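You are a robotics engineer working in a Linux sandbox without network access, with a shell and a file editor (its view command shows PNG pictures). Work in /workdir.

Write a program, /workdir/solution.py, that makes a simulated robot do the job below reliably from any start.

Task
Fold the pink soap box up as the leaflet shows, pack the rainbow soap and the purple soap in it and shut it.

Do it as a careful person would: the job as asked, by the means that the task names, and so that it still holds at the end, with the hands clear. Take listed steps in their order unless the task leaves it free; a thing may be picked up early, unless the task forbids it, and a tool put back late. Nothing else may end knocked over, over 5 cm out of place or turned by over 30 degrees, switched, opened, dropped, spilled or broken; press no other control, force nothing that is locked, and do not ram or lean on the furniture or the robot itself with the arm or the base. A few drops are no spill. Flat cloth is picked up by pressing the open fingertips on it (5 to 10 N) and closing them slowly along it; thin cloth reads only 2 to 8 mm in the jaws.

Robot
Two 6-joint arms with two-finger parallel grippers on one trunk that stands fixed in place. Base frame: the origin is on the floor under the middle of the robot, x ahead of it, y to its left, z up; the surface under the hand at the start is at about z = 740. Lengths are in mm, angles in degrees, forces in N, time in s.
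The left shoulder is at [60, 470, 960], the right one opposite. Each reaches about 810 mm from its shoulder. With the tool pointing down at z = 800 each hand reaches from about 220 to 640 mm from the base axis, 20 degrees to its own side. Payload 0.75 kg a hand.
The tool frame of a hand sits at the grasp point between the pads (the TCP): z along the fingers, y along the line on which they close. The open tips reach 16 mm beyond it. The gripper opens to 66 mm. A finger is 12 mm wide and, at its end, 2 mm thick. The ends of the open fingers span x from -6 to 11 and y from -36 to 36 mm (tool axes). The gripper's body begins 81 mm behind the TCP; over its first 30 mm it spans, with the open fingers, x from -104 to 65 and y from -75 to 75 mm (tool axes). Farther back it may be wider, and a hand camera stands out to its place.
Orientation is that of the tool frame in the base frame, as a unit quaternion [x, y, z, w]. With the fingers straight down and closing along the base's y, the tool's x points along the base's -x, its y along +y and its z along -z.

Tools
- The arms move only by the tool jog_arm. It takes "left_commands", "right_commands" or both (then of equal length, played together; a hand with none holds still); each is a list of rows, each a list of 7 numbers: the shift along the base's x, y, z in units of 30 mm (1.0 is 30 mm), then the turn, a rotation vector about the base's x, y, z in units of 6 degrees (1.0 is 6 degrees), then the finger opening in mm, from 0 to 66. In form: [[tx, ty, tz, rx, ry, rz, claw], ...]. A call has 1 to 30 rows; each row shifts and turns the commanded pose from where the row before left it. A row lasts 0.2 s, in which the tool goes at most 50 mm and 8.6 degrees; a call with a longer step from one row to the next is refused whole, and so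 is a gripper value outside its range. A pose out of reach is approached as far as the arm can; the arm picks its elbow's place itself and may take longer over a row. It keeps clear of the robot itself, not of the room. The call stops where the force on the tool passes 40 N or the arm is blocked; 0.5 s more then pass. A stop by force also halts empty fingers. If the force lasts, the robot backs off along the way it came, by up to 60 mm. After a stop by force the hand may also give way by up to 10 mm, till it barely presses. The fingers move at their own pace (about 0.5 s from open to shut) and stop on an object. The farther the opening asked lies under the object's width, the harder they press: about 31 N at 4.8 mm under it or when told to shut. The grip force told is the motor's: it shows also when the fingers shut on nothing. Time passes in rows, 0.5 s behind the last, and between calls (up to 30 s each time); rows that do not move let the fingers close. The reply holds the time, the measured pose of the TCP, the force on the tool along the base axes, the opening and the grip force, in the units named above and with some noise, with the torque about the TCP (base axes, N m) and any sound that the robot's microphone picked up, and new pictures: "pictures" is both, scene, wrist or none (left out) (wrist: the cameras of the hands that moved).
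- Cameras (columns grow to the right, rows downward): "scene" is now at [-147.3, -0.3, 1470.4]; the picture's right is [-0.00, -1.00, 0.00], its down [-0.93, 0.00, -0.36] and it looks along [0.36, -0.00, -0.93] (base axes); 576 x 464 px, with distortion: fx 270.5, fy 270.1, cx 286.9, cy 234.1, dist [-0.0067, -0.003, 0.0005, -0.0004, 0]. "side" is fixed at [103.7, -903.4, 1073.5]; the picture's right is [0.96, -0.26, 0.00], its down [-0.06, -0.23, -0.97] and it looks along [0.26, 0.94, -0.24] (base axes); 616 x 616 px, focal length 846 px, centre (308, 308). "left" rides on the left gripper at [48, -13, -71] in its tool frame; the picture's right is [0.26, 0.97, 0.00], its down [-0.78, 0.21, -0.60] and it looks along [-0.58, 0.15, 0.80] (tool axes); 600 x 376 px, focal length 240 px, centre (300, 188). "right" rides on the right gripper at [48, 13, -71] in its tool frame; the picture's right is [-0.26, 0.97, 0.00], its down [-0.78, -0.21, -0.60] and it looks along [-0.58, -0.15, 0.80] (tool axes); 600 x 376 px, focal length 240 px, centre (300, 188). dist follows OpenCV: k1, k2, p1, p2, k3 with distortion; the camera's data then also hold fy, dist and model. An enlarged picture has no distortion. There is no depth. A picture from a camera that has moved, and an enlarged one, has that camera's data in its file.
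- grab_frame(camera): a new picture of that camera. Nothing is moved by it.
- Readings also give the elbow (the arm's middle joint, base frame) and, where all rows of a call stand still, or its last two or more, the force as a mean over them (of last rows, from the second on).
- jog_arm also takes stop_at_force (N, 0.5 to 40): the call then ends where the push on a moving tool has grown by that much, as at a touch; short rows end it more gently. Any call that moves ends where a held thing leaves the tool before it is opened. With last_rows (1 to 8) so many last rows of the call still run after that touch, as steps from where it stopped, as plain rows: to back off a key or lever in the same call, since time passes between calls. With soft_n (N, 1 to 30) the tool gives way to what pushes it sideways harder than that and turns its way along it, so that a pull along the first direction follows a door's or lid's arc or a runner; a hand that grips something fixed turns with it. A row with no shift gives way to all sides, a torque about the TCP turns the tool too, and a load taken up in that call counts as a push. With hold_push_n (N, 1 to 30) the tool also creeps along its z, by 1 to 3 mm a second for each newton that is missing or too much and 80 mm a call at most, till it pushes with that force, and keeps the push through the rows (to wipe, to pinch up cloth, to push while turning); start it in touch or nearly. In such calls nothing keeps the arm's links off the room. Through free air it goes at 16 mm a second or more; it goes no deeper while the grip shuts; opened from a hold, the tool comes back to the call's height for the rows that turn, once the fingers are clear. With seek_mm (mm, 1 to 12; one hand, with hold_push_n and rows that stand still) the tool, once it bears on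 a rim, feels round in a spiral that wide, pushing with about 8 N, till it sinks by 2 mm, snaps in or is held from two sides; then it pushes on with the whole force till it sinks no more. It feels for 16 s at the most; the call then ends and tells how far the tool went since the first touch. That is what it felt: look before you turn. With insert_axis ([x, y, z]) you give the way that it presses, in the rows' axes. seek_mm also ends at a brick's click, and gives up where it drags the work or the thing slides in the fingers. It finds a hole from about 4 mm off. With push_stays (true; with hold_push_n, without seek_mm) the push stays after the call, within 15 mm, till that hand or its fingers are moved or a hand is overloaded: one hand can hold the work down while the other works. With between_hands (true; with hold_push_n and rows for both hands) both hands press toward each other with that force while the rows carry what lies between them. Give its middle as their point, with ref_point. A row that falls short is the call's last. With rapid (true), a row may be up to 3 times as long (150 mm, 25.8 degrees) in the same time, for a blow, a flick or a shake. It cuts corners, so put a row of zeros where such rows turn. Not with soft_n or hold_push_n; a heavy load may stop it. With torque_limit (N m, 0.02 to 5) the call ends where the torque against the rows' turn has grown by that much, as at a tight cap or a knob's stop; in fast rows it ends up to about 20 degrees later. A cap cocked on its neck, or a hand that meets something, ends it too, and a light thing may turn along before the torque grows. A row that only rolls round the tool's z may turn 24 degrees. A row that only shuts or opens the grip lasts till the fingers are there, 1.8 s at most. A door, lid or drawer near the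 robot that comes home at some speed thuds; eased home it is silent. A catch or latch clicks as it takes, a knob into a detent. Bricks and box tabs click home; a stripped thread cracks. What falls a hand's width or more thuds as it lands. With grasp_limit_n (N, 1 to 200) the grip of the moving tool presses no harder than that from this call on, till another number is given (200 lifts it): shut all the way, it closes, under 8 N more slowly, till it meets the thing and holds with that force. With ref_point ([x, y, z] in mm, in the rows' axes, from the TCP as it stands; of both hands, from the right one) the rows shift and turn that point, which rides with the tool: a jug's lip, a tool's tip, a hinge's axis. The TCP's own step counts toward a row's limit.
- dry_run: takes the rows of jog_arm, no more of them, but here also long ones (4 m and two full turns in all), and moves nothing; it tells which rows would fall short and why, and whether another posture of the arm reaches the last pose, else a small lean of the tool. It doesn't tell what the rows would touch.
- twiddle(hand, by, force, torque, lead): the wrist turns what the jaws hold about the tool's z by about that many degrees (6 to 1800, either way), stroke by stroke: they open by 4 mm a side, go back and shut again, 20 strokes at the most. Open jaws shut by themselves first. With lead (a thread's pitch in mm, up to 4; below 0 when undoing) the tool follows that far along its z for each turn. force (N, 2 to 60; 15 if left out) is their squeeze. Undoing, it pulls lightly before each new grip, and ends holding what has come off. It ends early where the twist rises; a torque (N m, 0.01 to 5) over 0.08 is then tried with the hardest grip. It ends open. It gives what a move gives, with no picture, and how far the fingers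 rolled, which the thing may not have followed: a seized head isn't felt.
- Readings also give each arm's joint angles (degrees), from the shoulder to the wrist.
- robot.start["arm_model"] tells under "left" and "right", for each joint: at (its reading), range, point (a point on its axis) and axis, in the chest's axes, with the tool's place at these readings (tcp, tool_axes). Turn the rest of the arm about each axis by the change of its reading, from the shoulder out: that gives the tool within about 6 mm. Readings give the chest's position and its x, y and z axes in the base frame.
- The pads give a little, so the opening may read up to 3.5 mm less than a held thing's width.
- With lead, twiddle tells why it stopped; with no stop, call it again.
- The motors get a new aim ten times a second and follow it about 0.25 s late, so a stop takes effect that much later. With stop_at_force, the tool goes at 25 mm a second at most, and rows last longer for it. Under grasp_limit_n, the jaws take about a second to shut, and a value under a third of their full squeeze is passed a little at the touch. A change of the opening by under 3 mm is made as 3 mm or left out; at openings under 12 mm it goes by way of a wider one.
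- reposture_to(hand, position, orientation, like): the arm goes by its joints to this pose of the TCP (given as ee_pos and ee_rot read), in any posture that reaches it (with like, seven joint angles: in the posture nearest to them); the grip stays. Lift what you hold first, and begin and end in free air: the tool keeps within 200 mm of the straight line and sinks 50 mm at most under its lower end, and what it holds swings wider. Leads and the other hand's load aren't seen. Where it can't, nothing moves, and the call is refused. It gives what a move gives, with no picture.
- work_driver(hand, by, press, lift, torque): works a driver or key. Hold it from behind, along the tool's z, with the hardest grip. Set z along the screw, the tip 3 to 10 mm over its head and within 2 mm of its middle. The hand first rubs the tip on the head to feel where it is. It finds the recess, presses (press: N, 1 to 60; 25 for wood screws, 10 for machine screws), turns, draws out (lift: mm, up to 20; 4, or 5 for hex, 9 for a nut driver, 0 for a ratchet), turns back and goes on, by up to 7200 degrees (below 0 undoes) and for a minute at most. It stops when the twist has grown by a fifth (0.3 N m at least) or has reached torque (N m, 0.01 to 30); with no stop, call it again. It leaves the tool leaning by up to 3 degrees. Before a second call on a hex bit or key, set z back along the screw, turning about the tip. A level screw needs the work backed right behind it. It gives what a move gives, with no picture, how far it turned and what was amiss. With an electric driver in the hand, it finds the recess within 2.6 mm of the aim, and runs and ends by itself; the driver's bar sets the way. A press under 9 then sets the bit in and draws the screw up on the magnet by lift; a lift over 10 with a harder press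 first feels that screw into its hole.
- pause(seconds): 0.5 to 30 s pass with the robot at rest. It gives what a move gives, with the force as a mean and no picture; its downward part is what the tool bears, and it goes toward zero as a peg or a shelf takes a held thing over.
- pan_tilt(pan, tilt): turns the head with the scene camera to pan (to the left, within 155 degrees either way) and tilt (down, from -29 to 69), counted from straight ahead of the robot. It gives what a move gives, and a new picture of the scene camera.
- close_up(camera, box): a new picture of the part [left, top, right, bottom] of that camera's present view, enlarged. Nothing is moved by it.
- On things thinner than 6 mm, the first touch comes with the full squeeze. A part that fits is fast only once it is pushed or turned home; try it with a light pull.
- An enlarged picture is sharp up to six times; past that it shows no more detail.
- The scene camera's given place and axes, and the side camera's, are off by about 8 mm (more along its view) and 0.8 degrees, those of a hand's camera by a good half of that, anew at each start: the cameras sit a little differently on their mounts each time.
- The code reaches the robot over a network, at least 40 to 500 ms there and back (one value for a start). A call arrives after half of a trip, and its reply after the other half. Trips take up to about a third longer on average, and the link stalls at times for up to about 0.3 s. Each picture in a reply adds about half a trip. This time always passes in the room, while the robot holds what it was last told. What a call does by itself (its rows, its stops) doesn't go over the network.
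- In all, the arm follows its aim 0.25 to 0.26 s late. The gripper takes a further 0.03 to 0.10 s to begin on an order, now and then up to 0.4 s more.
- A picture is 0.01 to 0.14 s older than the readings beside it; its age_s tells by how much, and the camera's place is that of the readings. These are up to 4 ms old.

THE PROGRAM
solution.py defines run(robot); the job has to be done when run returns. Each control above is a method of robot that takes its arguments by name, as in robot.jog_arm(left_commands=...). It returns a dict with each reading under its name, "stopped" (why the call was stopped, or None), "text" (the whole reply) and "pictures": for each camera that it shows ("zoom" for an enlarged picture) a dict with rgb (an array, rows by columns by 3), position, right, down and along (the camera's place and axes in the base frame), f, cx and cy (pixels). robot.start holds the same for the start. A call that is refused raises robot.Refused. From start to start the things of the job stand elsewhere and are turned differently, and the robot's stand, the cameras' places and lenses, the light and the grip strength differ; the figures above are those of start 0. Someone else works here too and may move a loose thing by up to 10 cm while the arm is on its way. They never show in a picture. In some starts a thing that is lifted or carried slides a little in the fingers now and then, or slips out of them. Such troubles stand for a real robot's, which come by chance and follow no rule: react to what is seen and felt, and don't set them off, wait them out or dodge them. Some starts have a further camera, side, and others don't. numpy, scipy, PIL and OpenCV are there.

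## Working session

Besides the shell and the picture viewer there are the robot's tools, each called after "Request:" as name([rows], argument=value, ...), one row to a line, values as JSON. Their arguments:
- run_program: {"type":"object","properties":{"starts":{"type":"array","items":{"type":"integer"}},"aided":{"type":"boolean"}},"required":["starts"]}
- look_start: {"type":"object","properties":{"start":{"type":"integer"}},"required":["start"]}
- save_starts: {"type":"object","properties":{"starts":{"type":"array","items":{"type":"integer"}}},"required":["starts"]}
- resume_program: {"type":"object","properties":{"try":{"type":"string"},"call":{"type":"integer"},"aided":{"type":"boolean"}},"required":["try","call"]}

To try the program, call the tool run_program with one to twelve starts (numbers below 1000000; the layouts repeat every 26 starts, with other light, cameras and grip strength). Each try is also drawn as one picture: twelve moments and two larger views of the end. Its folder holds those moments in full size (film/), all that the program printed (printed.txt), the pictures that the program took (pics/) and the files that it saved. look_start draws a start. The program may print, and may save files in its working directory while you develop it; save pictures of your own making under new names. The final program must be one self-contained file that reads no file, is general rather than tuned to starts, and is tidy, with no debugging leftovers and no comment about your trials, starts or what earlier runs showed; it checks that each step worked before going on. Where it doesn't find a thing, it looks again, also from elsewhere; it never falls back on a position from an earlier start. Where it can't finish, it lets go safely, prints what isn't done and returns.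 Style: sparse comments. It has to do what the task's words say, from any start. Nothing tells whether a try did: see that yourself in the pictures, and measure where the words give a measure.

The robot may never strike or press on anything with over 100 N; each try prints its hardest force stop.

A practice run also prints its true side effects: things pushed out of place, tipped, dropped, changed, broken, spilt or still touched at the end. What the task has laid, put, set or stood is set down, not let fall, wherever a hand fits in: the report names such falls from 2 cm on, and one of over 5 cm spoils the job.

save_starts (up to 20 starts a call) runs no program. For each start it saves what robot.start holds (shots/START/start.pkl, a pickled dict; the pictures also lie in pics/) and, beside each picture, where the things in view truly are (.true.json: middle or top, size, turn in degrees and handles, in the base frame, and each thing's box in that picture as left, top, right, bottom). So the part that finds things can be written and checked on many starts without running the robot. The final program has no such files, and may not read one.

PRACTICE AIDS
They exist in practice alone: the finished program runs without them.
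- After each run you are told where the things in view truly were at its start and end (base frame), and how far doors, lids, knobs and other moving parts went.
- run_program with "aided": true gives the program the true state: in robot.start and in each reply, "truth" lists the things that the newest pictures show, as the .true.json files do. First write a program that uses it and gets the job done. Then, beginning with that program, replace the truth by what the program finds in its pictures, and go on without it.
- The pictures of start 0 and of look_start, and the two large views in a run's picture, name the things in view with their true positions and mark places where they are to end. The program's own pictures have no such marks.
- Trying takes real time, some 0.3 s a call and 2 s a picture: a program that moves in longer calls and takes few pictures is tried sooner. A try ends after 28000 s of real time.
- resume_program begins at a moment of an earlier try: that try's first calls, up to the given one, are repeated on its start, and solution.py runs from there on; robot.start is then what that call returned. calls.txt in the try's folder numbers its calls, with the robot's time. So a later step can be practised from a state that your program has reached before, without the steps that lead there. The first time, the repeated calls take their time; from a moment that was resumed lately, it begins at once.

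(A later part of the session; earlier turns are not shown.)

```bash
cd /workdir; cat src/b_card.py src/e_plan.py
```

```text
# The blank in its own frame: x along the box, y toward the lid, origin under the middle of the floor.
CARD = 2.9
SOAP = vec(64, 50, 24)


def mirrored(*half):
    return list(half) + [(-x, y) for x, y in half[::-1]]


def traced(corners, spacing=4):
    return np.concatenate([np.linspace(a, b, int(np.linalg.norm(b - a) / spacing) + 2)[:-1]
                           for a, b in zip(corners, np.roll(corners, -1, 0))])


class Panel:
    def __init__(self, parent, crease, outward, corners):
        self.parent, self.crease, self.out = parent, vec(*crease, CARD / 2), vec(*outward, 0)
        self.axis = cross(self.out, UP)
        self.corners = np.c_[corners, np.zeros(len(corners))]
        self.length = ((self.corners - self.crease) @ self.out).max()
        self.rim = traced(self.corners, 8)


def cut_blank():
    panels = {
        "floor": Panel(None, (0, 0), (0, 1), mirrored((86.5, 51.5), (86.5, -51.5))),
        "front wall": Panel("floor", (0, -51.5), (0, -1), mirrored((87, -51.5), (87, -88))),
        "wall top": Panel("front wall", (0, -88), (0, -1), mirrored((84, -88), (84, -94.5))),
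        "inner wall": Panel("wall top", (0, -94.5), (0, -1), mirrored(
            (83.5, -94.5), (81.1, -127.8), (65.1, -127.8), (63.3, -130.4), (31.9, -130.4), (30.2, -127.8))),
        "back wall": Panel("floor", (0, 51.5), (0, 1), mirrored((86.5, 87.6), (86.5, 51.5))),
        "lid": Panel("back wall", (0, 87.6), (0, 1), mirrored((82.5, 180.5), (82.5, 87.6))),
        "lid flap": Panel("lid", (0, 180.5), (0, 1), mirrored((65.8, 208.1), (77.3, 180.5)))}
    for hand, s in (("left", -1), ("right", 1)):
        panels[f"{hand} side"] = Panel("floor", (86.5 * s, 0), (s, 0), vec(s, 1) * [
            (86.5, 48.2), (122.7, 48.2), (122.7, -48.2), (86.5, -48.2)])
        panels[f"{hand} lid wing"] = Panel("lid", (82.3 * s, 140), (s, 0), vec(s, 1) * [
            (82.3, 173.5), (110.4, 163.1), (110.4, 124.6), (103.2, 110.4), (95.3, 100), (82.3, 93.6)])
        for end, t in (("front", -1), ("back", 1)):
            panels[f"{hand} {end} ear"] = Panel(f"{hand} side", (105 * s, 48.2 * t), (0, t), vec(s, t) * [
                (90.1, 48.2), (90.1, 92.6), (111, 92.6), (120.9, 73), (120.9, 48.2)])
    return panels


PANELS = cut_blank()


@lru_cache
def surfaces(name):
    """A panel's surfaces as outline, normal and kind."""
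    corners = PANELS[name].corners
    joined = [panel for other, panel in PANELS.items() if panel.parent and name in (other, panel.parent)]
    found = [(corners, -UP, "pink"), (corners + CARD * UP, UP, "pink")]
    for a, b in zip(corners, np.roll(corners, -1, 0)):
        normal, strip = cross(unit(b - a), UP), np.array([a, b, b + CARD * UP, a + CARD * UP])
        bent = any(np.abs((strip - panel.crease) @ panel.out).max() < 1 for panel in joined)
        found.append((strip, normal * np.sign(normal @ (a - corners.mean(0))), "pink" if bent else "cut"))
    if name == "floor":
        slot = np.c_[mirrored((18.2, -46), (18.2, -41.8)), np.full(4, CARD + 0.05)]
        found += [(slot + (x, 0, 0), UP, "slot") for x in (-47.5, 47.5)]
    return [(traced(outline), normal, kind) for outline, normal, kind in found]


def hangs_on(name, crease):
    return name is not None and (name == crease or hangs_on(PANELS[name].parent, crease))


def panel_frames(pose, angles):
    """For each panel, the pose that takes its place in the flat blank to where it is now."""
    frames = {"floor": pose}
    for name, panel in PANELS.items():
        if panel.parent:
            frames[name] = frames[panel.parent] * ORIGIN.swung(panel.crease, panel.axis, angles.get(name, 0))
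    return frames


def card_points(angles):
    return np.concatenate([frame(PANELS[name].rim) for name, frame in panel_frames(ORIGIN, angles).items()])


class Crease:
    """Where to put one finger's end to fold a panel up from a flat one. Places are (outward, up) from the crease."""

    def __init__(self, box, name, roll, opening, along=0, lean=12, length=None):
        panel = PANELS[name]
        self.out, self.lean, self.opening = box.R @ panel.out, lean, opening
        self.origin = box((panel.crease + along * np.abs(panel.axis)) * (1, 1, 0))
        self.length = length or panel.length
        self.R = aim(heading_of(-self.out), lean, roll)
        self.finger = vec(0, np.sign(self.R[:, 1] @ self.out) * opening / 2, 0)

    def vector(self, u, z):
        return u * self.out + z * UP

    def leaning(self, lean):
        return turn(cross(UP, self.out), lean - self.lean) @ self.R

    def pose(self, u, z, lean=None):
        return placed(self.origin + self.vector(u, z), self.R if lean is None else self.leaning(lean), self.finger)

    def straddle(self, outer, inner):
        """The hand's pose and opening that put its two finger ends at two places."""
        du, dz = np.subtract(outer, inner)
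        middle = self.origin + self.vector(*np.add(outer, inner) / 2)
        return Pose(middle, self.leaning(heading_of((du, -dz)))), float(np.hypot(du, dz))

    def place(self, arm):
        d = arm.pose(self.finger) - self.origin
        return vec(d @ self.out, d[2])

    def touching(self, angle, z):
        """How far out the finger's end is, at height z, when the finger bears on the panel's outside."""
        half, s, c = CARD / 2, sind(angle), cosd(angle)
        below_edge = half + self.length * s - half * c - z
        on_edge = self.length * c + half * s - below_edge * np.tan(np.radians(self.lean + 4.5))
        return max(on_edge, ((z - half) * c + half) / s)


NO_FORCE = np.zeros(3)
HOLD_FORCE = -26 * UP
HOLDS = [aim(*angles) for angles in product(range(0, 360, 30), (12, 22, 29, 36), (180, 90, -90, 0))]
DRAG_FORCE = -10 * UP
DRAG_SPOTS = (-104, -62), (104, -62), (-92, 140), (92, 140)


def excess(value, good, worst):
    return np.maximum((value - good) / (worst - good), 0) ** 2


def holding(spot, R):
    return Pose(vec(*spot, CARD + 5 * abs(R[2, 0])), R)


class Part:
    """A piece of work. Each way of doing it is a list of (pose, opening, force) in the box's frame."""

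    def __init__(self, ways, spots=(), by_helper=False):
        self.ways, self.spots, self.by_helper = ways, list(spots), by_helper


class Stage:
    """Parts that are done with the box in one place, the helper holding it down at one of their spots."""

    def __init__(self, name, parts, result, perform, workers=("left", "right")):
        self.name, self.parts, self.result, self.perform, self.workers = name, parts, result, perform, workers
        self.crowding = self.costs = None


class Drag:
    """Closed hands press on the flat blank and draw it along. It takes two to turn it."""

    def __init__(self, arms, spots, lean):
        self.arms, self.spots, self.turns = arms, spots, len(arms) > 1
        self.axes = [aim(-80, 8, -90) if arm.name == "left" else aim(62, lean, 90) for arm in arms]
        self.label = spots, lean  #DEV

    def poses(self, box, height=0):
        return [Pose(box((*spot, CARD + height)), R) for spot, R in zip(self.spots, self.axes)]


class Grip:
    """One hand has a side wall by its faces."""

    def __init__(self, arm, name, angle, flip, lean):
        panel = PANELS[name]
        pose = Pose(panel.crease + (panel.length - 15) * panel.out, np.c_[flip * panel.axis, flip * UP, -panel.out])
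        self.arm, self.turns = arm, True
        self.pose = panel_frames(ORIGIN, {name: angle})[name] * pose * Pose((0, 0, 0), turn((0, 1, 0), lean))
        self.label = arm.name, name, flip, lean  #DEV


class Planner:
    """Finds where on the table a stage is easy for both arms, and how to slide the box there.

    Boxes are rows of x, y, yaw. Each term of a cost is 1 at its limit.
    """

    AXES = np.arange(260, 501, 20), np.arange(-100, 381, 20), np.arange(-180, 180, 10)
    REGRIP, PER_MM = 0.12, 0.0003

    def __init__(self, rig):
        self.rig = rig
        self.grid = np.array(list(product(*self.AXES)), float)

    @staticmethod
    def world(boxes, points):
        return np.c_[boxes[:, :2], np.full(len(boxes), TABLE)][:, None] + points @ yawed(-boxes[:, 2])

    def effort(self, arm, p, R, opening, force, limit):
        q, moment = arm.postures(p, R)
        out = p - arm.points[1]
        radius = np.hypot(out[:, 0], out[:, 1])
        moment += (radius * force[..., 2] - out[:, 2] * (force * out)[:, :2].sum(1) / radius) / 1000
        pushes = np.abs(force[..., :2]).max(initial=0) > 5
        terms = np.array([excess(q[:, 1], 52, 67), excess(q[:, 2], 60, 24), excess(np.abs(q[:, 3]), 100, 150),
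                          excess(q[:, 4], 40, 15), excess(q[:, 4], 108, 120), excess(np.abs(q[:, 5]), 135, 163),
                          excess(moment, 9.5, 13), excess(radius, *((390, 310) if pushes else (330, 230))),
                          excess(self.rig.room.overhang(p), -20, 0) * (p[:, 2] < TABLE + 10)])
        cost = np.where(terms.max(0) <= limit, terms.sum(0), np.inf)
        alive = np.isfinite(cost)
        gap = self.rig.room.clearance(p[alive, None] + hand_points(opening, 999) @ R[alive].swapaxes(1, 2)).min(1)
        cost[alive] += np.where(excess(gap, 25, 7) <= limit, excess(gap, 25, 7), np.inf)
        return cost, q[:, 5]

    def hardest(self, arm, boxes, keys, limit):
        """The cost of the worst pose of a way, whose roll must not pass the wrist's stop."""
        cost, roll = np.zeros(len(boxes)), np.full(len(boxes), np.nan)
        for pose, opening, force in keys:
            alive = np.isfinite(cost)
            R = yawed(boxes[alive, 2])
            own, now = self.effort(arm, self.world(boxes[alive], pose.p[None])[:, 0], R @ pose.R, round(opening), R @ force, limit)
            cost[alive] = np.where(np.abs(now - roll[alive]) > 150, np.inf, np.maximum(cost[alive], own))
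            roll[alive] = now
        return cost

    def room_for(self, boxes, angles, limit):
        gap = self.rig.room.clearance(self.world(boxes, card_points(angles)[::3])).min(1)
        overhang = self.rig.room.overhang(self.world(boxes, PANELS["floor"].rim[::4])).max(1)
        terms = np.array([excess(gap, 35, 8), excess(overhang, -10, 40)])
        return np.where(terms.max(0) <= limit, terms.sum(0), np.inf) / 2

    @staticmethod
    def crowding(part, states):
        """How near the holding hand comes to the working one and to raised card, by way, hold and spot."""
        if not part.spots:
            return np.zeros((len(part.ways), len(HOLDS), 1))
        card = np.concatenate([card_points(angles) for angles in states])
        hands = np.array([[holding(spot, R)(hand_points(0, 16)) for spot in part.spots] for R in HOLDS])
        gap = lambda points, most: cKDTree(points).query(hands, distance_upper_bound=most)[0].min(-1).clip(0, most)
        swept = [np.concatenate([pose(hand_points(round(opening))) for pose, opening, _ in keys]) for keys in part.ways.values()]
        cost = np.array([excess(gap(points, 25), 25, 11) for points in swept]) + excess(gap(card[card[:, 2] > 8], 14), 14, 4)
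        return np.where(cost <= 1, cost / 2 + np.linalg.norm(np.subtract(part.spots, part.spots[0]), axis=1) / 600, np.inf)

    def assess(self, stage, boxes, angles, limit=1.0):
        """The stage's cost for each box; for the first box also the worker, and the way and the hold of each part."""
        states = angles, {**angles, **stage.result}
        if stage.crowding is None:
            stage.crowding = [self.crowding(part, states) for part in stage.parts]
        base = np.max([self.room_for(boxes, state, limit) for state in states], 0)
        best, choice = np.full(len(boxes), np.inf), None
        spots = {part.spots[0] for part in stage.parts if part.spots}
        holds = [h for h in range(len(HOLDS)) if all(np.isfinite(c[:, h]).any() for c in stage.crowding)] if spots else [0]
        wrist = lambda pose: pose((0, 0, -215))
        for worker in (arm for arm in self.rig.arms if arm.name in stage.workers):
            helper, cells, tables = self.rig.other(worker), np.flatnonzero(np.isfinite(base)), []
            for part in stage.parts:
                tables.append(np.array([self.hardest(helper if part.by_helper else worker, boxes[cells], keys, limit)
                                        for keys in part.ways.values()]))
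                alive = np.isfinite(tables[-1]).any(0)
                cells, tables = cells[alive], [table[:, alive] for table in tables]
            outward = worker.sign * yawed(boxes[cells, 2])[:, 1]
            for h in holds if len(cells) else []:
                held = [(holding(spot, HOLDS[h]), 0, HOLD_FORCE) for spot in spots]
                total, ways = base[cells] + 0.6 * self.hardest(helper, boxes[cells], held, limit), []
                for part, table, crowding in zip(stage.parts, tables, stage.crowding):
                    table = table + crowding[:, h].min(1, keepdims=True)
                    if part.spots:
                        apart = [np.array([wrist(key[0]) - wrist(held[0][0]) for key in keys]) @ outward.T
                                 for keys in part.ways.values()]
                        table = table + excess(np.array([way.min(0) for way in apart]), 130, 60)
                    total, k = total + table.min(0) / len(stage.parts) ** 0.5, table[:, 0].argmin()
                    ways.append((list(part.ways)[k], part.spots and holding(part.spots[crowding[k, h].argmin()], HOLDS[h])))
                if cells[0] == 0 and total[0] < best[0]:
                    choice = worker, ways
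                best[cells] = np.minimum(best[cells], total)
        return best, choice

    def handles(self, angles):
        walls = [name for name in ("left side", "right side") if angles.get(name, 0) > 60]
        if walls:
            return [Grip(arm, name, angles[name], flip, lean)
                    for arm, name, flip, lean in product(self.rig.arms, walls, (1, -1), (-25, 0, 25))]
        return ([Drag(self.rig.arms, spots, lean) for spots in permutations(DRAG_SPOTS, 2) for lean in (20, 32)]
                + [Drag([arm], [spot], 20) for arm in self.rig.arms for spot in ((0, 0), (0, 130))])

    def handling(self, handle, boxes, limit):
        if isinstance(handle, Grip):
            return self.hardest(handle.arm, boxes, [(handle.pose, 26, NO_FORCE), (handle.pose.shifted(0, 0, 45), 26, NO_FORCE)], limit)
        tips = self.world(boxes, np.array([(*spot, CARD) for spot in handle.spots]))
        cost = excess(tips[:, 0, 1] - tips[:, -1, 1], 130, 70) * handle.turns
        cost[cost > limit] = np.inf
        for k, (arm, R) in enumerate(zip(handle.arms, handle.axes)):
            alive = np.isfinite(cost)
            cost[alive] += self.effort(arm, tips[alive, k], np.tile(R, (alive.sum(), 1, 1)), 0, DRAG_FORCE, limit)[0]
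        return cost

    @staticmethod
    def apart(a, b):
        d = a - b
        return np.sqrt(d[..., 0] ** 2 + d[..., 1] ** 2 + (2 * wrap(d[..., 2])) ** 2)

    def ways_from(self, here, angles):
        """Shortest paths through a layer of the grid for each handle; the last layer is the box let go."""
        handles, count = self.handles(angles), len(self.grid)
        room = self.room_for(self.grid, angles, 1.0)
        free, ids = np.flatnonzero(np.isfinite(room)), np.arange(count).reshape(*map(len, self.AXES))
        steps = np.concatenate([np.c_[ids.ravel(), np.roll(ids, shift, (0, 1, 2)).ravel()]
                                for shift in product((-1, 0, 1), repeat=3) if any(shift)])
        lengths = self.apart(self.grid[steps[:, 0]], self.grid[steps[:, 1]])
        steps, lengths = steps[lengths < 40], lengths[lengths < 40]
        first, straight = self.apart(self.grid, here), self.grid[steps[:, 0], 2] == self.grid[steps[:, 1], 2]
        ahead = np.abs(wrap(self.grid[:, 2] - here[2])) <= 5
        let_go, source, edges = len(handles) * count, (len(handles) + 1) * count, []
        for k, handle in enumerate(handles):
            cost = np.full(count, np.inf)
            cost[free] = room[free] + self.handling(handle, self.grid[free], 1.0)
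            cells = np.flatnonzero(np.isfinite(cost))
            weight = self.PER_MM * lengths * (1 + 2 * cost[steps].sum(1))
            usable = np.isfinite(weight) & (straight | handle.turns)
            near = cells[(first[cells] < 45) & (ahead[cells] | handle.turns)]
            grip = self.REGRIP + self.handling(handle, here[None], 1.3)[0] / 4 + 3 * self.PER_MM * first[near]
            edges += [np.c_[steps[usable] + k * count, weight[usable]],
                      np.c_[cells + let_go, cells + k * count, self.REGRIP + cost[cells] / 4],
                      np.c_[cells + k * count, cells + let_go, 1e-6 + cost[cells] / 8],
                      np.c_[np.full(len(near), source), near + k * count, grip][np.isfinite(grip)]]
        start, end, weight = np.concatenate(edges).T
        graph = sparse.csr_matrix((weight, (start.astype(int), end.astype(int))), (source + 1,) * 2)
        distance, previous = dijkstra(graph, indices=source, return_predecessors=True)

        def first_leg(cell):
            nodes = [let_go + cell]
            while previous[nodes[-1]] != source:
                nodes.append(previous[nodes[-1]])
            nodes = np.array(nodes[::-1])
            path = np.r_[[here], self.grid[nodes[:np.argmax(nodes >= let_go)] % count]]
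            path[:, 2] = here[2] + np.r_[0, np.cumsum(wrap(np.diff(path[:, 2])))]
            for _ in range(2):
                path[1:-1] = (path[:-2] + 2 * path[1:-1] + path[2:]) / 4
            return handles[nodes[0] // count], [flat_pose(*row) for row in path]

        return distance[let_go:source], first_leg

    def plan(self, stages, box, angles, patience):
        """The stage to do next, with either how to do it here or the next slide of the box."""
        here = vec(*box.p[:2], box.yaw)
        cost, choice, stage = min(((cost[0], choice, stage) for stage in stages
                                   for cost, choice in [self.assess(stage, here[None], angles, 1.3)]), key=lambda x: x[0])
        if cost > patience + self.REGRIP:
            distance, first_leg = self.ways_from(here, angles)
            for other in stages:
                if other.costs is None:
                    other.costs = self.assess(other, self.grid, angles)[0]
            there = min(stages, key=lambda other: (other.costs + distance).min())
            cell = np.argmin(there.costs + distance)
            LOG("plan", there.name, "here", cost, "there", self.grid[cell], there.costs[cell], distance[cell], "best", there.costs.min())  #DEV
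            if there.costs[cell] + distance[cell] + patience < cost:
                return there, None, first_leg(cell)
        if choice is None:
            raise Failed(f"there is no place within reach for the {stage.name}")
        LOG("do", stage.name, here, cost, choice[0].name, [(w, h and (*h.p[:2], heading_of(h.R[:, 2]), np.degrees(np.arccos(-h.R[2, 2])), round(h.R[2, 0], 1))) for w, h in choice[1]])  #DEV
        return stage, choice, None
```

```bash
cd /workdir; cat src/c_vision.py src/d_calib.py; cat dev/harness.py dev/full.py dev/strict.py dev/build.py
```

```text
FITS = []  #DEV
def sample(image, uv):
    uv = uv.astype(np.float32)
    return cv2.remap(image.astype(np.float32), uv[..., 0], uv[..., 1], cv2.INTER_LINEAR, borderValue=(np.nan,) * 4)


def chroma(rgb):
    r, g, b = np.moveaxis(np.log(rgb + 8), -1, 0)
    return r + b - 2 * g, r - b


class View:
    """A picture, white-balanced by the table's grey."""

    def __init__(self, picture, grey=None):
        self.rgb, self.f = picture["rgb"], picture["f"]
        self.centre = vec(picture["cx"], picture["cy"]) - 0.5
        axes = np.stack([picture["right"], picture["down"], picture["along"]], 1)
        self.pose = Pose(picture["position"], Rotation.from_matrix(axes).as_matrix())
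        smooth = cv2.GaussianBlur(self.rgb * np.float32(1 if grey is None else 150 / grey), (0, 0), 0.7)
        self.light = smooth.mean(2)
        self.red = smooth[..., 0] + smooth[..., 2] - 2 * smooth[..., 1]
        self.magenta, self.warm = chroma(cv2.blur(smooth, (3, 3)))
        least = np.interp(self.rgb[..., 0], (225, 250), (0.15, 0.06))  # overexposed card is paler
        self.pink = (self.magenta > least) & (self.warm > 0.03) & (self.light > 35)
        self.card = np.where(self.pink, 1.0, np.where(self.light < 70, 0.0, -1.0))

    def hide_fingers(self, hand, opening):
        """The fingers mirror the card's colour."""
        points = hand_points(round(opening), 999)
        points = points[(points[:, 2] > -90) & (points[:, 0] < 29) & (np.abs(points[:, 1]) < 70)]
        hulls = [cv2.convexHull(self.project(hand(points[points[:, 1] * s >= 0])).astype(np.float32)) for s in (1, -1)]
        hidden = (cv2.dilate(fill(self.light.shape, hulls), np.ones((9, 9))) > 0) & (self.light < 85)
        self.light[hidden] = self.pink[hidden] = self.card[hidden] = 0

    def pixels(self, local):
        return self.centre + self.f * local[..., :2] / np.maximum(local[..., 2:], 1)

    def project(self, points):
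        return self.pixels(self.pose.inv()(points))

    def from_above(self, image, plane, x, y):
        """The picture as it falls on a grid in a plane."""
        return sample(image, self.project(plane(np.stack([*np.meshgrid(x, y, indexing="ij"), 0 * np.outer(x, y)], -1))))

    def grey_at(self, points):
        uv = self.project(points)[None]
        usable = sample(self.card, uv)[0] < -0.5
        return np.median(sample(self.rgb, uv)[0][usable], 0) if usable.any() else None


def finger_corners(view, light, mount):
    """The two end corners of each open finger, from a picture with a light ground behind them."""
    found = []
    for y in (-33, 33):
        uv = view.pixels(mount.inv()(TIP + [[5, y, 0], [-5, y, 0], [0, y, -16]]))
        u, v = uv[:2].mean(0).astype(int) - 50
        patch = cv2.resize(light[v:v + 100, u:u + 100], None, fx=4, fy=4, interpolation=cv2.INTER_CUBIC)
        dark, bright = np.percentile(patch, [5, 65])
        _, labels, stats, _ = cv2.connectedComponentsWithStats((patch < dark + 0.45 * (bright - dark)).astype(np.uint8))
        points = (np.argwhere(labels == 1 + stats[1:, 4].argmax())[:, ::-1] + 0.5) / 4 - 0.5 + (u, v)
        along = unit(uv[0] - uv[1])
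        out = vec(along[1], -along[0])
        out *= np.sign(out @ (uv[0] - uv[2]))
        for direction in (out + 0.9 * along, out - 0.3 * along):
            reach = points @ direction
            found.append(points[reach > reach.max() - 0.25].mean(0))
    return np.array(found)


def faces(view, frames):
    """The same frames, each raised to the face that the camera sees."""
    return {name: frame * Pose((0, 0, CARD * (frame.inv()(view.pose.p)[2] > CARD / 2))) for name, frame in frames.items()}


def fill(shape, polygons):
    mask = np.zeros(shape, np.uint8)
    for polygon in polygons:
        if len(polygon) > 2:
            cv2.fillPoly(mask, [np.round(polygon * 16).astype(np.int32)], 1, shift=4)
    return mask


def facing(view, box, angles):
    """The surfaces that are turned toward the camera, each with its panel and that panel's frame as the camera has it."""
    return [(index, frame, outline, normal, kind)
            for index, (name, frame) in enumerate(panel_frames(view.pose.inv() * box, angles).items())
            for outline, normal, kind in surfaces(name) if frame.R @ normal @ frame(outline[0]) < -1e-3]


def silhouette(view, box, angles):
    """Where the picture would be pink."""
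    nearest, pink = np.zeros(view.light.shape), np.zeros(view.light.shape, bool)
    for _, frame, outline, normal, kind in facing(view, box, angles):
        outline, normal = frame(outline), frame.R @ normal
        found = cv2.findNonZero(fill(pink.shape, [view.pixels(outline[outline[:, 2] > 15])]))
        if found is not None:
            u, v = found.reshape(-1, 2).T
            nearness = ((np.c_[u, v] - view.centre) @ normal[:2] / view.f + normal[2]) / (normal @ outline[0])
            front = nearness > nearest[v, u]
            nearest[v[front], u[front]], pink[v[front], u[front]] = nearness[front], kind == "pink"
    return pink


def likeliest_angle(view, box, angles, name, candidates):
    """The crease's angle that best explains where the picture is pink. Ties go to the angle expected."""
    expected = angles.get(name, 0)
    return max(candidates, key=lambda a: view.card[silhouette(view, box, {**angles, name: a})].sum() - 4 * abs(a - expected))


def outline_match(view, box, angles):
    """The share of the model's outline, where the robot doesn't hide it, that has card inside and none outside."""
    around = lambda mask, size: cv2.dilate(mask.astype(np.uint8), np.ones((size, size))) > 0
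    outside = around(~around(silhouette(view, box, angles), 5), 5)
    outline = around(outside, 3) & around(~outside, 3) & ~around(view.card == 0, 9)
    return (around(view.card > 0, 11) & around(view.card < 0, 11))[outline].sum() / (outline.sum() + 1)


def find_box(view, angles, near, cell=3.0):
    """Rough pose of the box in an overview, by its outline; dark parts may hide it."""
    x, y, half = np.arange(0, 800, cell), np.arange(-600, 600, cell), int(250 / cell)
    top = np.pad(np.nan_to_num(view.from_above(view.card, flat_pose(0, 0, 0), x, y)), half)
    best = (0.0, None)
    for yaw in range(-180, 180, 3):
        polygons = []
        for name, face in faces(view, panel_frames(flat_pose(*near, yaw), angles)).items():
            rays = face(PANELS[name].rim) - view.pose.p
            on_table = view.pose.p + rays * (TABLE - view.pose.p[2]) / rays[:, 2:]
            polygons.append((on_table[:, :2] - near)[:, ::-1] / cell + half)
        shape = fill((2 * half + 1,) * 2, polygons).astype(np.float32)
        match = cv2.matchTemplate(top, 2 * shape - cv2.dilate(shape, np.ones((9, 9))), cv2.TM_CCORR) / shape.sum()
        i, j = np.unravel_index(match.argmax(), match.shape)
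        if match[i, j] > best[0]:
            best = (match[i, j], flat_pose(x[i], y[j], yaw))
    LOG("find_box", best[0], best[1] and (*best[1].p[:2], best[1].yaw))  #DEV
    if best[0] < 0.3:
        raise Failed("the box isn't seen")
    return best[1]


def match_edges(view, box, angles, reach):
    """Searches across the model's outline for where the card ends.

    Gives for each point found its panel, its place in the flat blank, its pixel and the outline's normal there.
    """
    parts = []
    for index, frame, outline, _, kind in facing(view, box, angles):
        if kind != "cut":
            ahead = np.roll(outline, -1, 0)
            point = (outline + ahead) / 2
            parts.append(np.c_[np.full(len(point), index), point, frame(point)[:, 2],
                               view.pixels(frame(point)), view.pixels(frame(ahead))])
    panel, flat, depth, uv, ahead = np.split(np.concatenate(parts), [1, 4, 5, 7], 1)
    normal = (ahead - uv)[:, ::-1] * (-1, 1) / (np.linalg.norm(ahead - uv, axis=1, keepdims=True) + 1e-9)
    pink = silhouette(view, box, angles)
    across = lambda *steps: sample(pink, uv[:, None] + normal[:, None] * vec(*steps)[:, None])
    normal *= np.where(across(2) > 0.5, -1, 1)
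    clear = (np.abs(across(-4, -1, 1.5, 5) - (1, 1, 0, 0)).max(1) < 0.5) & (depth[:, 0] > 20)
    if not clear.any():
        return [], [], [], []
    panel, flat, uv, normal = panel[clear, 0].astype(int), flat[clear], uv[clear], normal[clear]
    steps = np.arange(-reach - 6, reach + 6.1, 0.5)
    line = uv[:, None] + normal[:, None] * steps[:, None]
    red, light, pink = (sample(image, line) for image in (view.red, view.light, view.pink))
    drop = red[:, 10:-14] - red[:, 14:-10] + 0.3 * np.maximum(light[:, 10:-14] - light[:, 14:-10], 0)
    clean = (pink[:, 6:-18] > 0.5) & (pink[:, 20:-4] < 0.5) & (light[:, 20:-4] > 0.45 * light[:, 6:-18])
    drop = np.where(clean & np.isfinite(drop), drop, 0)
    i, j = np.arange(len(uv)), drop.argmax(1).clip(1, drop.shape[1] - 2)
    before, peak, after = drop[i, j - 1], drop[i, j], drop[i, j + 1]
    shift = steps[12:-12][j] + 0.5 * np.clip((after - before) / (2 * (2 * peak - before - after) + 1e-6), -0.5, 0.5)
    return [column[peak > 8] for column in (panel, flat, uv + normal * shift[:, None], normal)]


def fit_box(view, guess, angles, spread, loose=(), reaches=(30, 20, 12, 8, 5, 3, 3)):
    """Refines the pose and the bent creases. Gives both, the number of edge points that agree, and their information."""
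    creases = [name for name in PANELS if angles.get(name) or name in loose]
    moved_by = np.array([[hangs_on(name, crease) for crease in creases] for name in PANELS])
    spread = np.r_[spread[:3], np.radians(np.r_[spread[3:], [12 if name in loose else 2 for name in creases]])]
    box, bends, to_camera = guess, np.zeros(len(creases)), view.pose.inv()
    bent = lambda: {name: angles.get(name, 0) + bend for name, bend in zip(creases, np.degrees(bends))}
    for reach in reaches:
        panel, flat, seen, normal = match_edges(view, box, bent(), reach)
        if len(panel) < 15:
            return guess, angles, 0, None
        for _ in range(3):
            frames = panel_frames(box, bent())
            R, p = np.array([f.R for f in frames.values()]), np.array([f.p for f in frames.values()])
            world = np.einsum("nij,nj->ni", R[panel], flat) + p[panel]
            local = to_camera(world)
            error = ((view.pixels(local) - seen) * normal).sum(1)
            slope = view.f / local[:, 2:] * np.c_[normal, -(normal * local[:, :2]).sum(1) / local[:, 2]] @ view.pose.R.T
            swings = [np.cross(world - frames[name](PANELS[name].crease), slope) @ frames[name].R @ PANELS[name].axis
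                      * moved_by[panel, k] for k, name in enumerate(creases)]
            J = np.column_stack([slope, np.cross(world - box.p, slope), *swings])
            weight = 1 / (1 + (error / max(0.6, reach / 5)) ** 2) / max(1, reach / 4) ** 2
            information = J.T @ (J * weight[:, None])
            step = -np.linalg.solve(information + np.diag(spread ** -2),
                                    J.T @ (weight * error) + np.r_[guess.to(box), bends] / spread ** 2)
            box, bends = box.step(step[:6]), bends + step[6:]
    return box, bent(), int((np.abs(error) < 1).sum()), information


def track_box(view, box, angles, loose):
    """Fits the box from near and from farther off. Gives pose and creases, or None if neither fit explains the picture."""
    for name in loose:
        angles = {**angles, name: likeliest_angle(view, box, angles, name, range(0, 131, 5))}
    fits = []
    for spread, reaches, favour in ((vec(5, 5, 1.5, 0.4, 0.4, 1.5), (10, 7, 5, 3, 3), 1.25),
                                    (vec(15, 15, 1.5, 0.4, 0.4, 5), (30, 20, 12, 8, 5, 3, 3), 1)):
        found, bent, count, _ = fit_box(view, box, angles, spread, loose, reaches)
        agreement = outline_match(view, found, bent)
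        if count >= 15 and agreement > 0.75 and np.linalg.norm(found.p - box.p) < 30:
            fits.append((favour * agreement * count, found, bent))
        FITS.append((count, agreement))  #DEV
    return max(fits, key=lambda fit: fit[0])[1:] if fits else None


def soap_print(name, cell):
    """The colours of a soap's top."""
    x, y = np.meshgrid(*[np.arange(-int(size / cell), int(size / cell) + 1) * cell for size in SOAP[:2] / 2], indexing="ij")
    if name == "purple soap":
        rgb = np.where(np.abs(x)[..., None] < 15.5, (205, 200, 175), (135, 85, 175))
    else:
        colours = vec((105, 55, 150), (45, 80, 170), (60, 135, 70), (220, 190, 50), (220, 120, 40), (190, 50, 45), (210,) * 3)
        ring = np.digitize(np.hypot(x, y + 13.5), (8, 11.7, 15.4, 19.1, 22.8, 26.5))
        rgb = colours[np.where(y > -13.5, ring, 6)]
    return np.dstack(chroma(cv2.GaussianBlur(rgb.astype(np.float32), (0, 0), 1.2 / cell)))


def find_soap(view, name, near, span):
    """Pose of the middle of a soap's top, searched in the plane of a pose; None if it isn't there."""
    colours = np.dstack([view.magenta, view.warm]) * (view.light > 45)[..., None]
    for cell, span, turns in ((2.5, span, range(0, 360, 10)), (0.8, 6, range(-8, 9))):
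        template, results = soap_print(name, cell), []
        places = np.arange(-span, span + cell, cell)
        x, y = (places[0] + (np.arange(len(places) + size - 1) - size // 2) * cell for size in template.shape[:2])
        for angle in turns:
            plane = near * Pose((0, 0, 0), turn(UP, angle))
            misfit = cv2.matchTemplate(np.nan_to_num(view.from_above(colours, plane, x, y)), template, cv2.TM_SQDIFF)
            i, j = np.unravel_index(misfit.argmin(), misfit.shape)
            results.append((misfit[i, j] / (template ** 2).sum(), plane * Pose((places[i], places[j], 0))))
        misfit, near = min(results, key=lambda result: result[0])
    LOG("soap", name, round(100 * misfit), near.p, near.yaw)  #DEV
    return near if misfit < 0.5 else None


class Room:
    """Distances to the robot's platform, to low things like the board and to tall ones like the leaflet."""

    CELL, PLATFORM = 4.0, (172, 830)

    def __init__(self, view, box, angles, soaps, on_table):
        self.on_table = on_table
        x, y = np.arange(0, 800, self.CELL), np.arange(-700, 700, self.CELL)
        top = lambda image: np.nan_to_num(view.from_above(image, flat_pose(0, 0, 0), x, y))
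        grown = lambda mask, by: ndimage.distance_transform_edt(~mask) * self.CELL < by
        shade = cv2.GaussianBlur(np.log(view.light + 8), (0, 0), 1)
        edges = top(np.hypot(*np.gradient(shade))) > 0.03
        low = (top(view.warm) > 0.2) & (top(view.magenta) < 0.05)
        for soap in soaps:
            low |= np.hypot(x[:, None] - soap.p[0], y - soap.p[1]) < 46
        low = ndimage.binary_opening(low, np.ones((5, 5)))
        robot = ndimage.binary_opening(top(view.light) < 70, np.ones((4, 4)))
        known = grown(low | robot, 32) | grown(top(silhouette(view, box, angles)) > 0.5, 20)
        tall = edges & (x[:, None] > 330) & ~known
        patches, _ = ndimage.label(grown(tall, 20))
        tall &= np.bincount(patches[tall], minlength=patches.max() + 1)[patches] > 40
        tall = ~grown(~grown(tall, 60), 60) | tall | (x[:, None] > 760)
        self.low, self.tall = (ndimage.distance_transform_edt(~mask) * self.CELL for mask in (low, tall))

    def overhang(self, points):
        """How far points may lie beyond the table's near edge, which the platform hides."""
        y = np.arange(-700, 700, 10)
        edge = (self.on_table[:, :1] + 0.27 * np.abs(self.on_table[:, 1:2] - y)).min(0) - 10
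        return np.interp(points[..., 1], y, np.minimum(edge, 235)) - points[..., 0]

    def clearance(self, points):
        x, y, z = np.moveaxis(points, -1, 0)
        height, column = z - TABLE, np.clip((y + 702) / self.CELL, 0, self.low.shape[1] - 1).astype(int)
        at = lambda table, x: table[np.clip(x / self.CELL + 0.5, 0, len(table) - 1).astype(int), column]
        platform = np.where(height > 12, np.maximum(x - self.PLATFORM[0], z - self.PLATFORM[1]), np.inf)
        leaning_back = at(self.tall, x - 0.4 * height)
        return np.minimum(np.minimum(np.maximum(at(self.low, x), height - 30), leaning_back), platform)


def viewpoint(arm, point, R):
    """A pose from which the hand's camera sees the point clear of the fingers, or None."""
    p = point - R @ (vec(45, 0, -87) + 230 * unit((-0.35, 0, 1)))
    p = np.clip(p, (270, -np.inf, TABLE + 90), (450, np.inf, np.inf)) + np.outer(np.arange(0, 250, 10), (0, arm.sign, 0))
    q = arm.postures(p, np.tile(R, (len(p), 1, 1)))[0]
    usable = (q[:, 2] > 28) & (q[:, 2] < 150) & (q[:, 4] > 18) & (q[:, 4] < 120) & (np.abs(q[:, 5]) < 160)
    return Pose(p[usable.argmax()], R) if usable.any() else None


def calibrate(rig, blank):
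    """Fits joint zeros and camera mounts of both arms to pictures of the blank. Gives the blank's pose."""
    shots, fingers = [], []
    table = [(x, y, TABLE) for x in range(260, 540, 10) for y in range(-100, 450, 10)]
    for arm in rig.arms:
        s, views, arm.cal = arm.sign, [], Arm.CAL_MEAN.copy()
        for heading, lean, roll in ((50, 5, 0), (90, 35, 0), (90, 40, 80), (100, 20, 30), (10, 30, 0),
                                    (10, 35, -70), (50, 40, -80), (60, 10, 50)):
            pose = viewpoint(arm, blank((0, 20, 0)), aim(-s * heading, lean, -s * roll))
            if pose is None:
                continue
            rig.travel(arm, pose, claw=66)
            if rig.grey.get(arm.name) is None:
                rig.grey[arm.name] = rig.grab(arm).grey_at(table)
            view = rig.grab(arm)
            views.append(view)
            found, _, count, information = fit_box(view, blank, {}, vec(20, 20, 10, 4, 4, 5),
                                                   reaches=(45, 30, 20, 12, 8, 5, 3, 3))
            LOG("shot", arm.name, count, found.p - blank.p, view.grey_at(table))  #DEV
            if count > 70:
                spread = np.linalg.inv(information + 1e-4 * np.eye(6)) * 0.4 ** 2
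                spread += np.diag(np.r_[[0.7] * 3, np.radians([0.15] * 3)] ** 2)
                shots.append((arm, arm.q, arm.side, arm.mount(view), view.pose.inv() * found,
                              np.linalg.cholesky(np.linalg.inv(spread)).T))
        if sum(shot[0] is arm for shot in shots) < 3:
            raise Failed(f"the {arm.name} camera doesn't see the blank well")
        ground = np.percentile([view.light for view in views], 80, axis=0)
        fingers.append((view, arm.mount(view), finger_corners(view, ground, arm.mount(view))))
        rig.park(arm)
    corners = TIP + [[x, y, 0] for y in (-33, 33) for x in (5, -5)]

    def unpack(x):
        cals = [Arm.CAL_MEAN + Arm.CAL_SD * part for part in np.split(x[3:], 2)]
        return flat_pose(blank.p[0] + x[0], blank.p[1] + x[1], blank.yaw + x[2] / 3), dict(zip(rig.arms, cals))

    def errors(x):
        pose, cals = unpack(x)
        parts = [weight @ pose.to(arm.camera(mount, q, side, cals[arm]) * seen)
                 for arm, q, side, mount, seen, weight in shots]
        for cal, (view, mount, seen) in zip(cals.values(), fingers):
            camera = mount.step(np.r_[cal[14:17], np.radians(cal[17:])])
            parts.append((view.pixels(camera.inv()(corners)) - seen).ravel() / 0.5)
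        return np.concatenate(parts + [x[3:]])

    fit = least_squares(errors, np.zeros(3 + 2 * len(Arm.CAL_SD)), loss="soft_l1", f_scale=2.5)
    pose, cals = unpack(fit.x)
    for arm in rig.arms:
        arm.cal = cals[arm]
    LOG("calib", len(shots), fit.cost, pose.p, pose.yaw, [a.cal for a in rig.arms], fit.fun[6 * len(shots):][:16])  #DEV
    return pose


import pickle, base64, traceback, time
np.set_printoptions(precision=1, suppress=True, linewidth=200)
VERBOSE, STRICT, SEEN, CAMS, PX = True, False, {}, {}, None
class Proxy:
    def __init__(s, robot, n):
        s._r, s.n, s.start, s.Refused, s.truth, s.t, s.aided = robot, n, robot.start, robot.Refused, {}, 0, 'truth' in robot.start
        s.note(robot.start)
    def note(s, r):
        t = r.get('truth'); t = t['things'] if isinstance(t, dict) else t
        s.t = r.get('t', s.t)
        if t and r.get('pictures'): s.truth = {x['name'].replace('pink soap box ', ''): x for x in t}
    def __getattr__(s, name):
        def call(**k):
            s.n += 1
            r = getattr(s._r, name)(**k); s.note(r); s.last = r
            if name == 'jog_arm':
                L = [l[:200] for l in r['text'].split('\n') if not l.startswith(('left','right','t:','chest','head'))]
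                if any(w in l for l in L for w in ('short', 'itself', 'reach', 'clear', 'heard')): LOG('TEXT', L[:3])
            return r
        return call
def fmt(a):
    if isinstance(a, (float, np.floating)): return f'{a:.2f}' if 0 < abs(a) < 1 else f'{a:.1f}' if abs(a) < 100 else f'{a:.0f}'
    if isinstance(a, (list, tuple)): return '[' + ' '.join(map(fmt, a)) + ']'
    if isinstance(a, dict): return '{' + ' '.join(f'{k}:{fmt(v)}' for k, v in a.items()) + '}'
    return str(a)
def LOG(*a):
    with open('log.txt', 'a') as f: f.write(f'#{PX.n} ' + ' '.join(map(fmt, a)) + '\n')
def MORE(*a):
    with open('log.txt', 'rb+') as f: f.seek(-1, 2); f.write((' | ' + ' '.join(map(fmt, a)) + '\n').encode())
def short(n): return ''.join(w[0] for w in n.split()).upper() if n not in ('lid',) else 'LID'
def TRUTH(tag='', cam=None, box=None):
    if not PX.aided or (cam and not VERBOSE): return
    if cam: PX.grab_frame(camera=cam)
    T = PX.truth; b = T.get('pink soap box')
    new = {n: x['now'] for n, x in T.items() if abs(x.get('now', 0) - SEEN.get(n, 0)) > 0.9}
    SEEN.update(new); out = [{short(n): v for n, v in new.items()}] if new else []
    if b:
        now = vec(*b['centre'][:2], b['yaw'], b['tilt'])
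        if box: out += ['err', vec(*(box.p[:2] - now[:2]), wrap(box.yaw - now[2]))]
        if np.abs(now - SEEN.get(0, 0)).max() > 1.5: out += ['at', now]; SEEN[0] = now
    (LOG if tag else MORE)(tag, *out)
def SOAPLOG(name, pose):
    t = PX.truth.get(name)
    if PX.aided and t and pose: MORE('err', pose.p - vec(*t['centre'][:2], t['centre'][2] + 12), (pose.yaw - t['yaw'] + 45) % 90 - 45)
def KEEP(view, box, angles):
    im = np.ascontiguousarray(view.rgb[..., ::-1]); to = view.pose.inv()
    for name, face in faces(view, panel_frames(box, angles)).items():
        rim = (to * face)(PANELS[name].rim); rim = rim[rim[:, 2] > 15]
        if len(rim) > 2: cv2.polylines(im, [np.round(view.pixels(rim) * 16).astype(np.int32)], True, (0, 255, 0), 1, cv2.LINE_AA, 4)
    cv2.imwrite(f'o{PX.n:04d}.jpg', im)
    pickle.dump((enc(view.pose), enc(box), angles, JOB.rig.grey, enc(JOB.box), JOB.angles, {a.name: (a.pose.p, a.pose.R, a.width) for a in JOB.rig.arms}), open(f'o{PX.n:04d}.pkl', 'wb'))
class Quit(Exception): pass
def GIVE_UP():
    if STRICT: raise Quit
def ZOOM(cam, P, half):
    c = CAMS[cam]; v = View(c); u = v.project(np.array(P, float)); r = v.f * half / v.pose.inv()(P)[2]
    H, W = c['rgb'].shape[:2]; a = H / W; u = np.clip(u, [r, r * a], [W - r, H - r * a])
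    return PX.close_up(camera=cam, box=[float(u[0] - r), float(u[1] - r * a), float(u[0] + r), float(u[1] + r * a)])
def enc(o):
    if isinstance(o, Pose): return ('Pose', o.p, o.R)
    if isinstance(o, Room): return ('Room', {k: v.astype(np.float16) for k, v in o.__dict__.items()})
    if isinstance(o, dict): return {k: enc(v) for k, v in o.items()}
    if isinstance(o, list): return [enc(v) for v in o]
    if type(o) is tuple: return ('Tuple', [enc(v) for v in o])
    return o
def dec(o):
    if isinstance(o, tuple) and o[0] == 'Pose': return Pose(o[1], o[2])
    if isinstance(o, tuple) and o[0] == 'Tuple': return tuple(dec(v) for v in o[1])
    if isinstance(o, tuple) and o[0] == 'Room':
        r = Room.__new__(Room); r.__dict__.update({k: v.astype(float) for k, v in o[1].items()}); return r
    if isinstance(o, dict): return {k: dec(v) for k, v in o.items()}
    if isinstance(o, list): return [dec(v) for v in o]
    return o
def CHECK(name, job):
    import zlib
    rig = job.rig
    cams = {k: {**v, 'rgb': v['rgb'].shape} for k, v in CAMS.items()}
    state = (PX.n, [enc(a.__dict__) for a in rig.arms], enc({k: v for k, v in job.__dict__.items() if k not in ('rig', 'robot', 'planner')}), cams, enc(rig.room), rig.grey, SEEN)
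    open(f'ck_{name}.pkl', 'wb').write(zlib.compress(pickle.dumps(state)))
    LOG('==', name, 't', PX.t, 'real', round(time.time() - T0))
def run(robot):
    global PX, JOB, T0
    import zlib
    T0 = time.time()
    if RESUME:
        n, arms, state, cams, room, grey, seen = pickle.loads(zlib.decompress(base64.b64decode(RESUME)))
        PX = Proxy(robot, n); rig = Rig.__new__(Rig); rig.robot, rig.room, rig.grey = PX, dec(room), grey; SEEN.update(seen)
        rig.left, rig.right = rig.arms = [Arm.__new__(Arm), Arm.__new__(Arm)]
        for a, d in zip(rig.arms, arms): a.__dict__.update(dec(d))
        CAMS.update({k: {**v, 'rgb': np.zeros(v['rgb'], np.uint8)} for k, v in cams.items()})
        job = Job.__new__(Job); job.robot, job.rig, job.planner = PX, rig, Planner(rig); job.__dict__.update(dec(state))
    else:
        PX = Proxy(robot, 0); job = Job(PX); CAMS.update({k: v for k, v in robot.start['pictures'].items() if k in ('side', 'scene')})
    JOB = job
    try:
        experiment(job)
    except Quit:
        print('QUIT', job.done)
    except Exception:
        LOG(traceback.format_exc()[-900:]); print('EXC', job.done)
    LOG('end t', PX.t, 'real', round(time.time() - T0))
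def ang(n, cam='left'):
    if cam: PX.grab_frame(camera=cam)
    return PX.truth.get(n, {}).get('now', -99)
def experiment(job):
    job.work()
STRICT=True
def experiment(job):
    job.work()
import sys,glob,base64,pickle,os,zlib
src=''.join(open(f).read() for f in sorted(glob.glob('/workdir/src/*.py')))
ck=open(sys.argv[2],'rb').read() if len(sys.argv)>2 else b''
open('/workdir/solution.py','w').write(src+open('/workdir/dev/harness.py').read()+open(sys.argv[1]).read()+f'\nRESUME={base64.b64encode(ck)!r}\n')
compile(open('/workdir/solution.py').read(),'s','exec')
if ck: print('resume call',pickle.loads(zlib.decompress(ck))[0])
```

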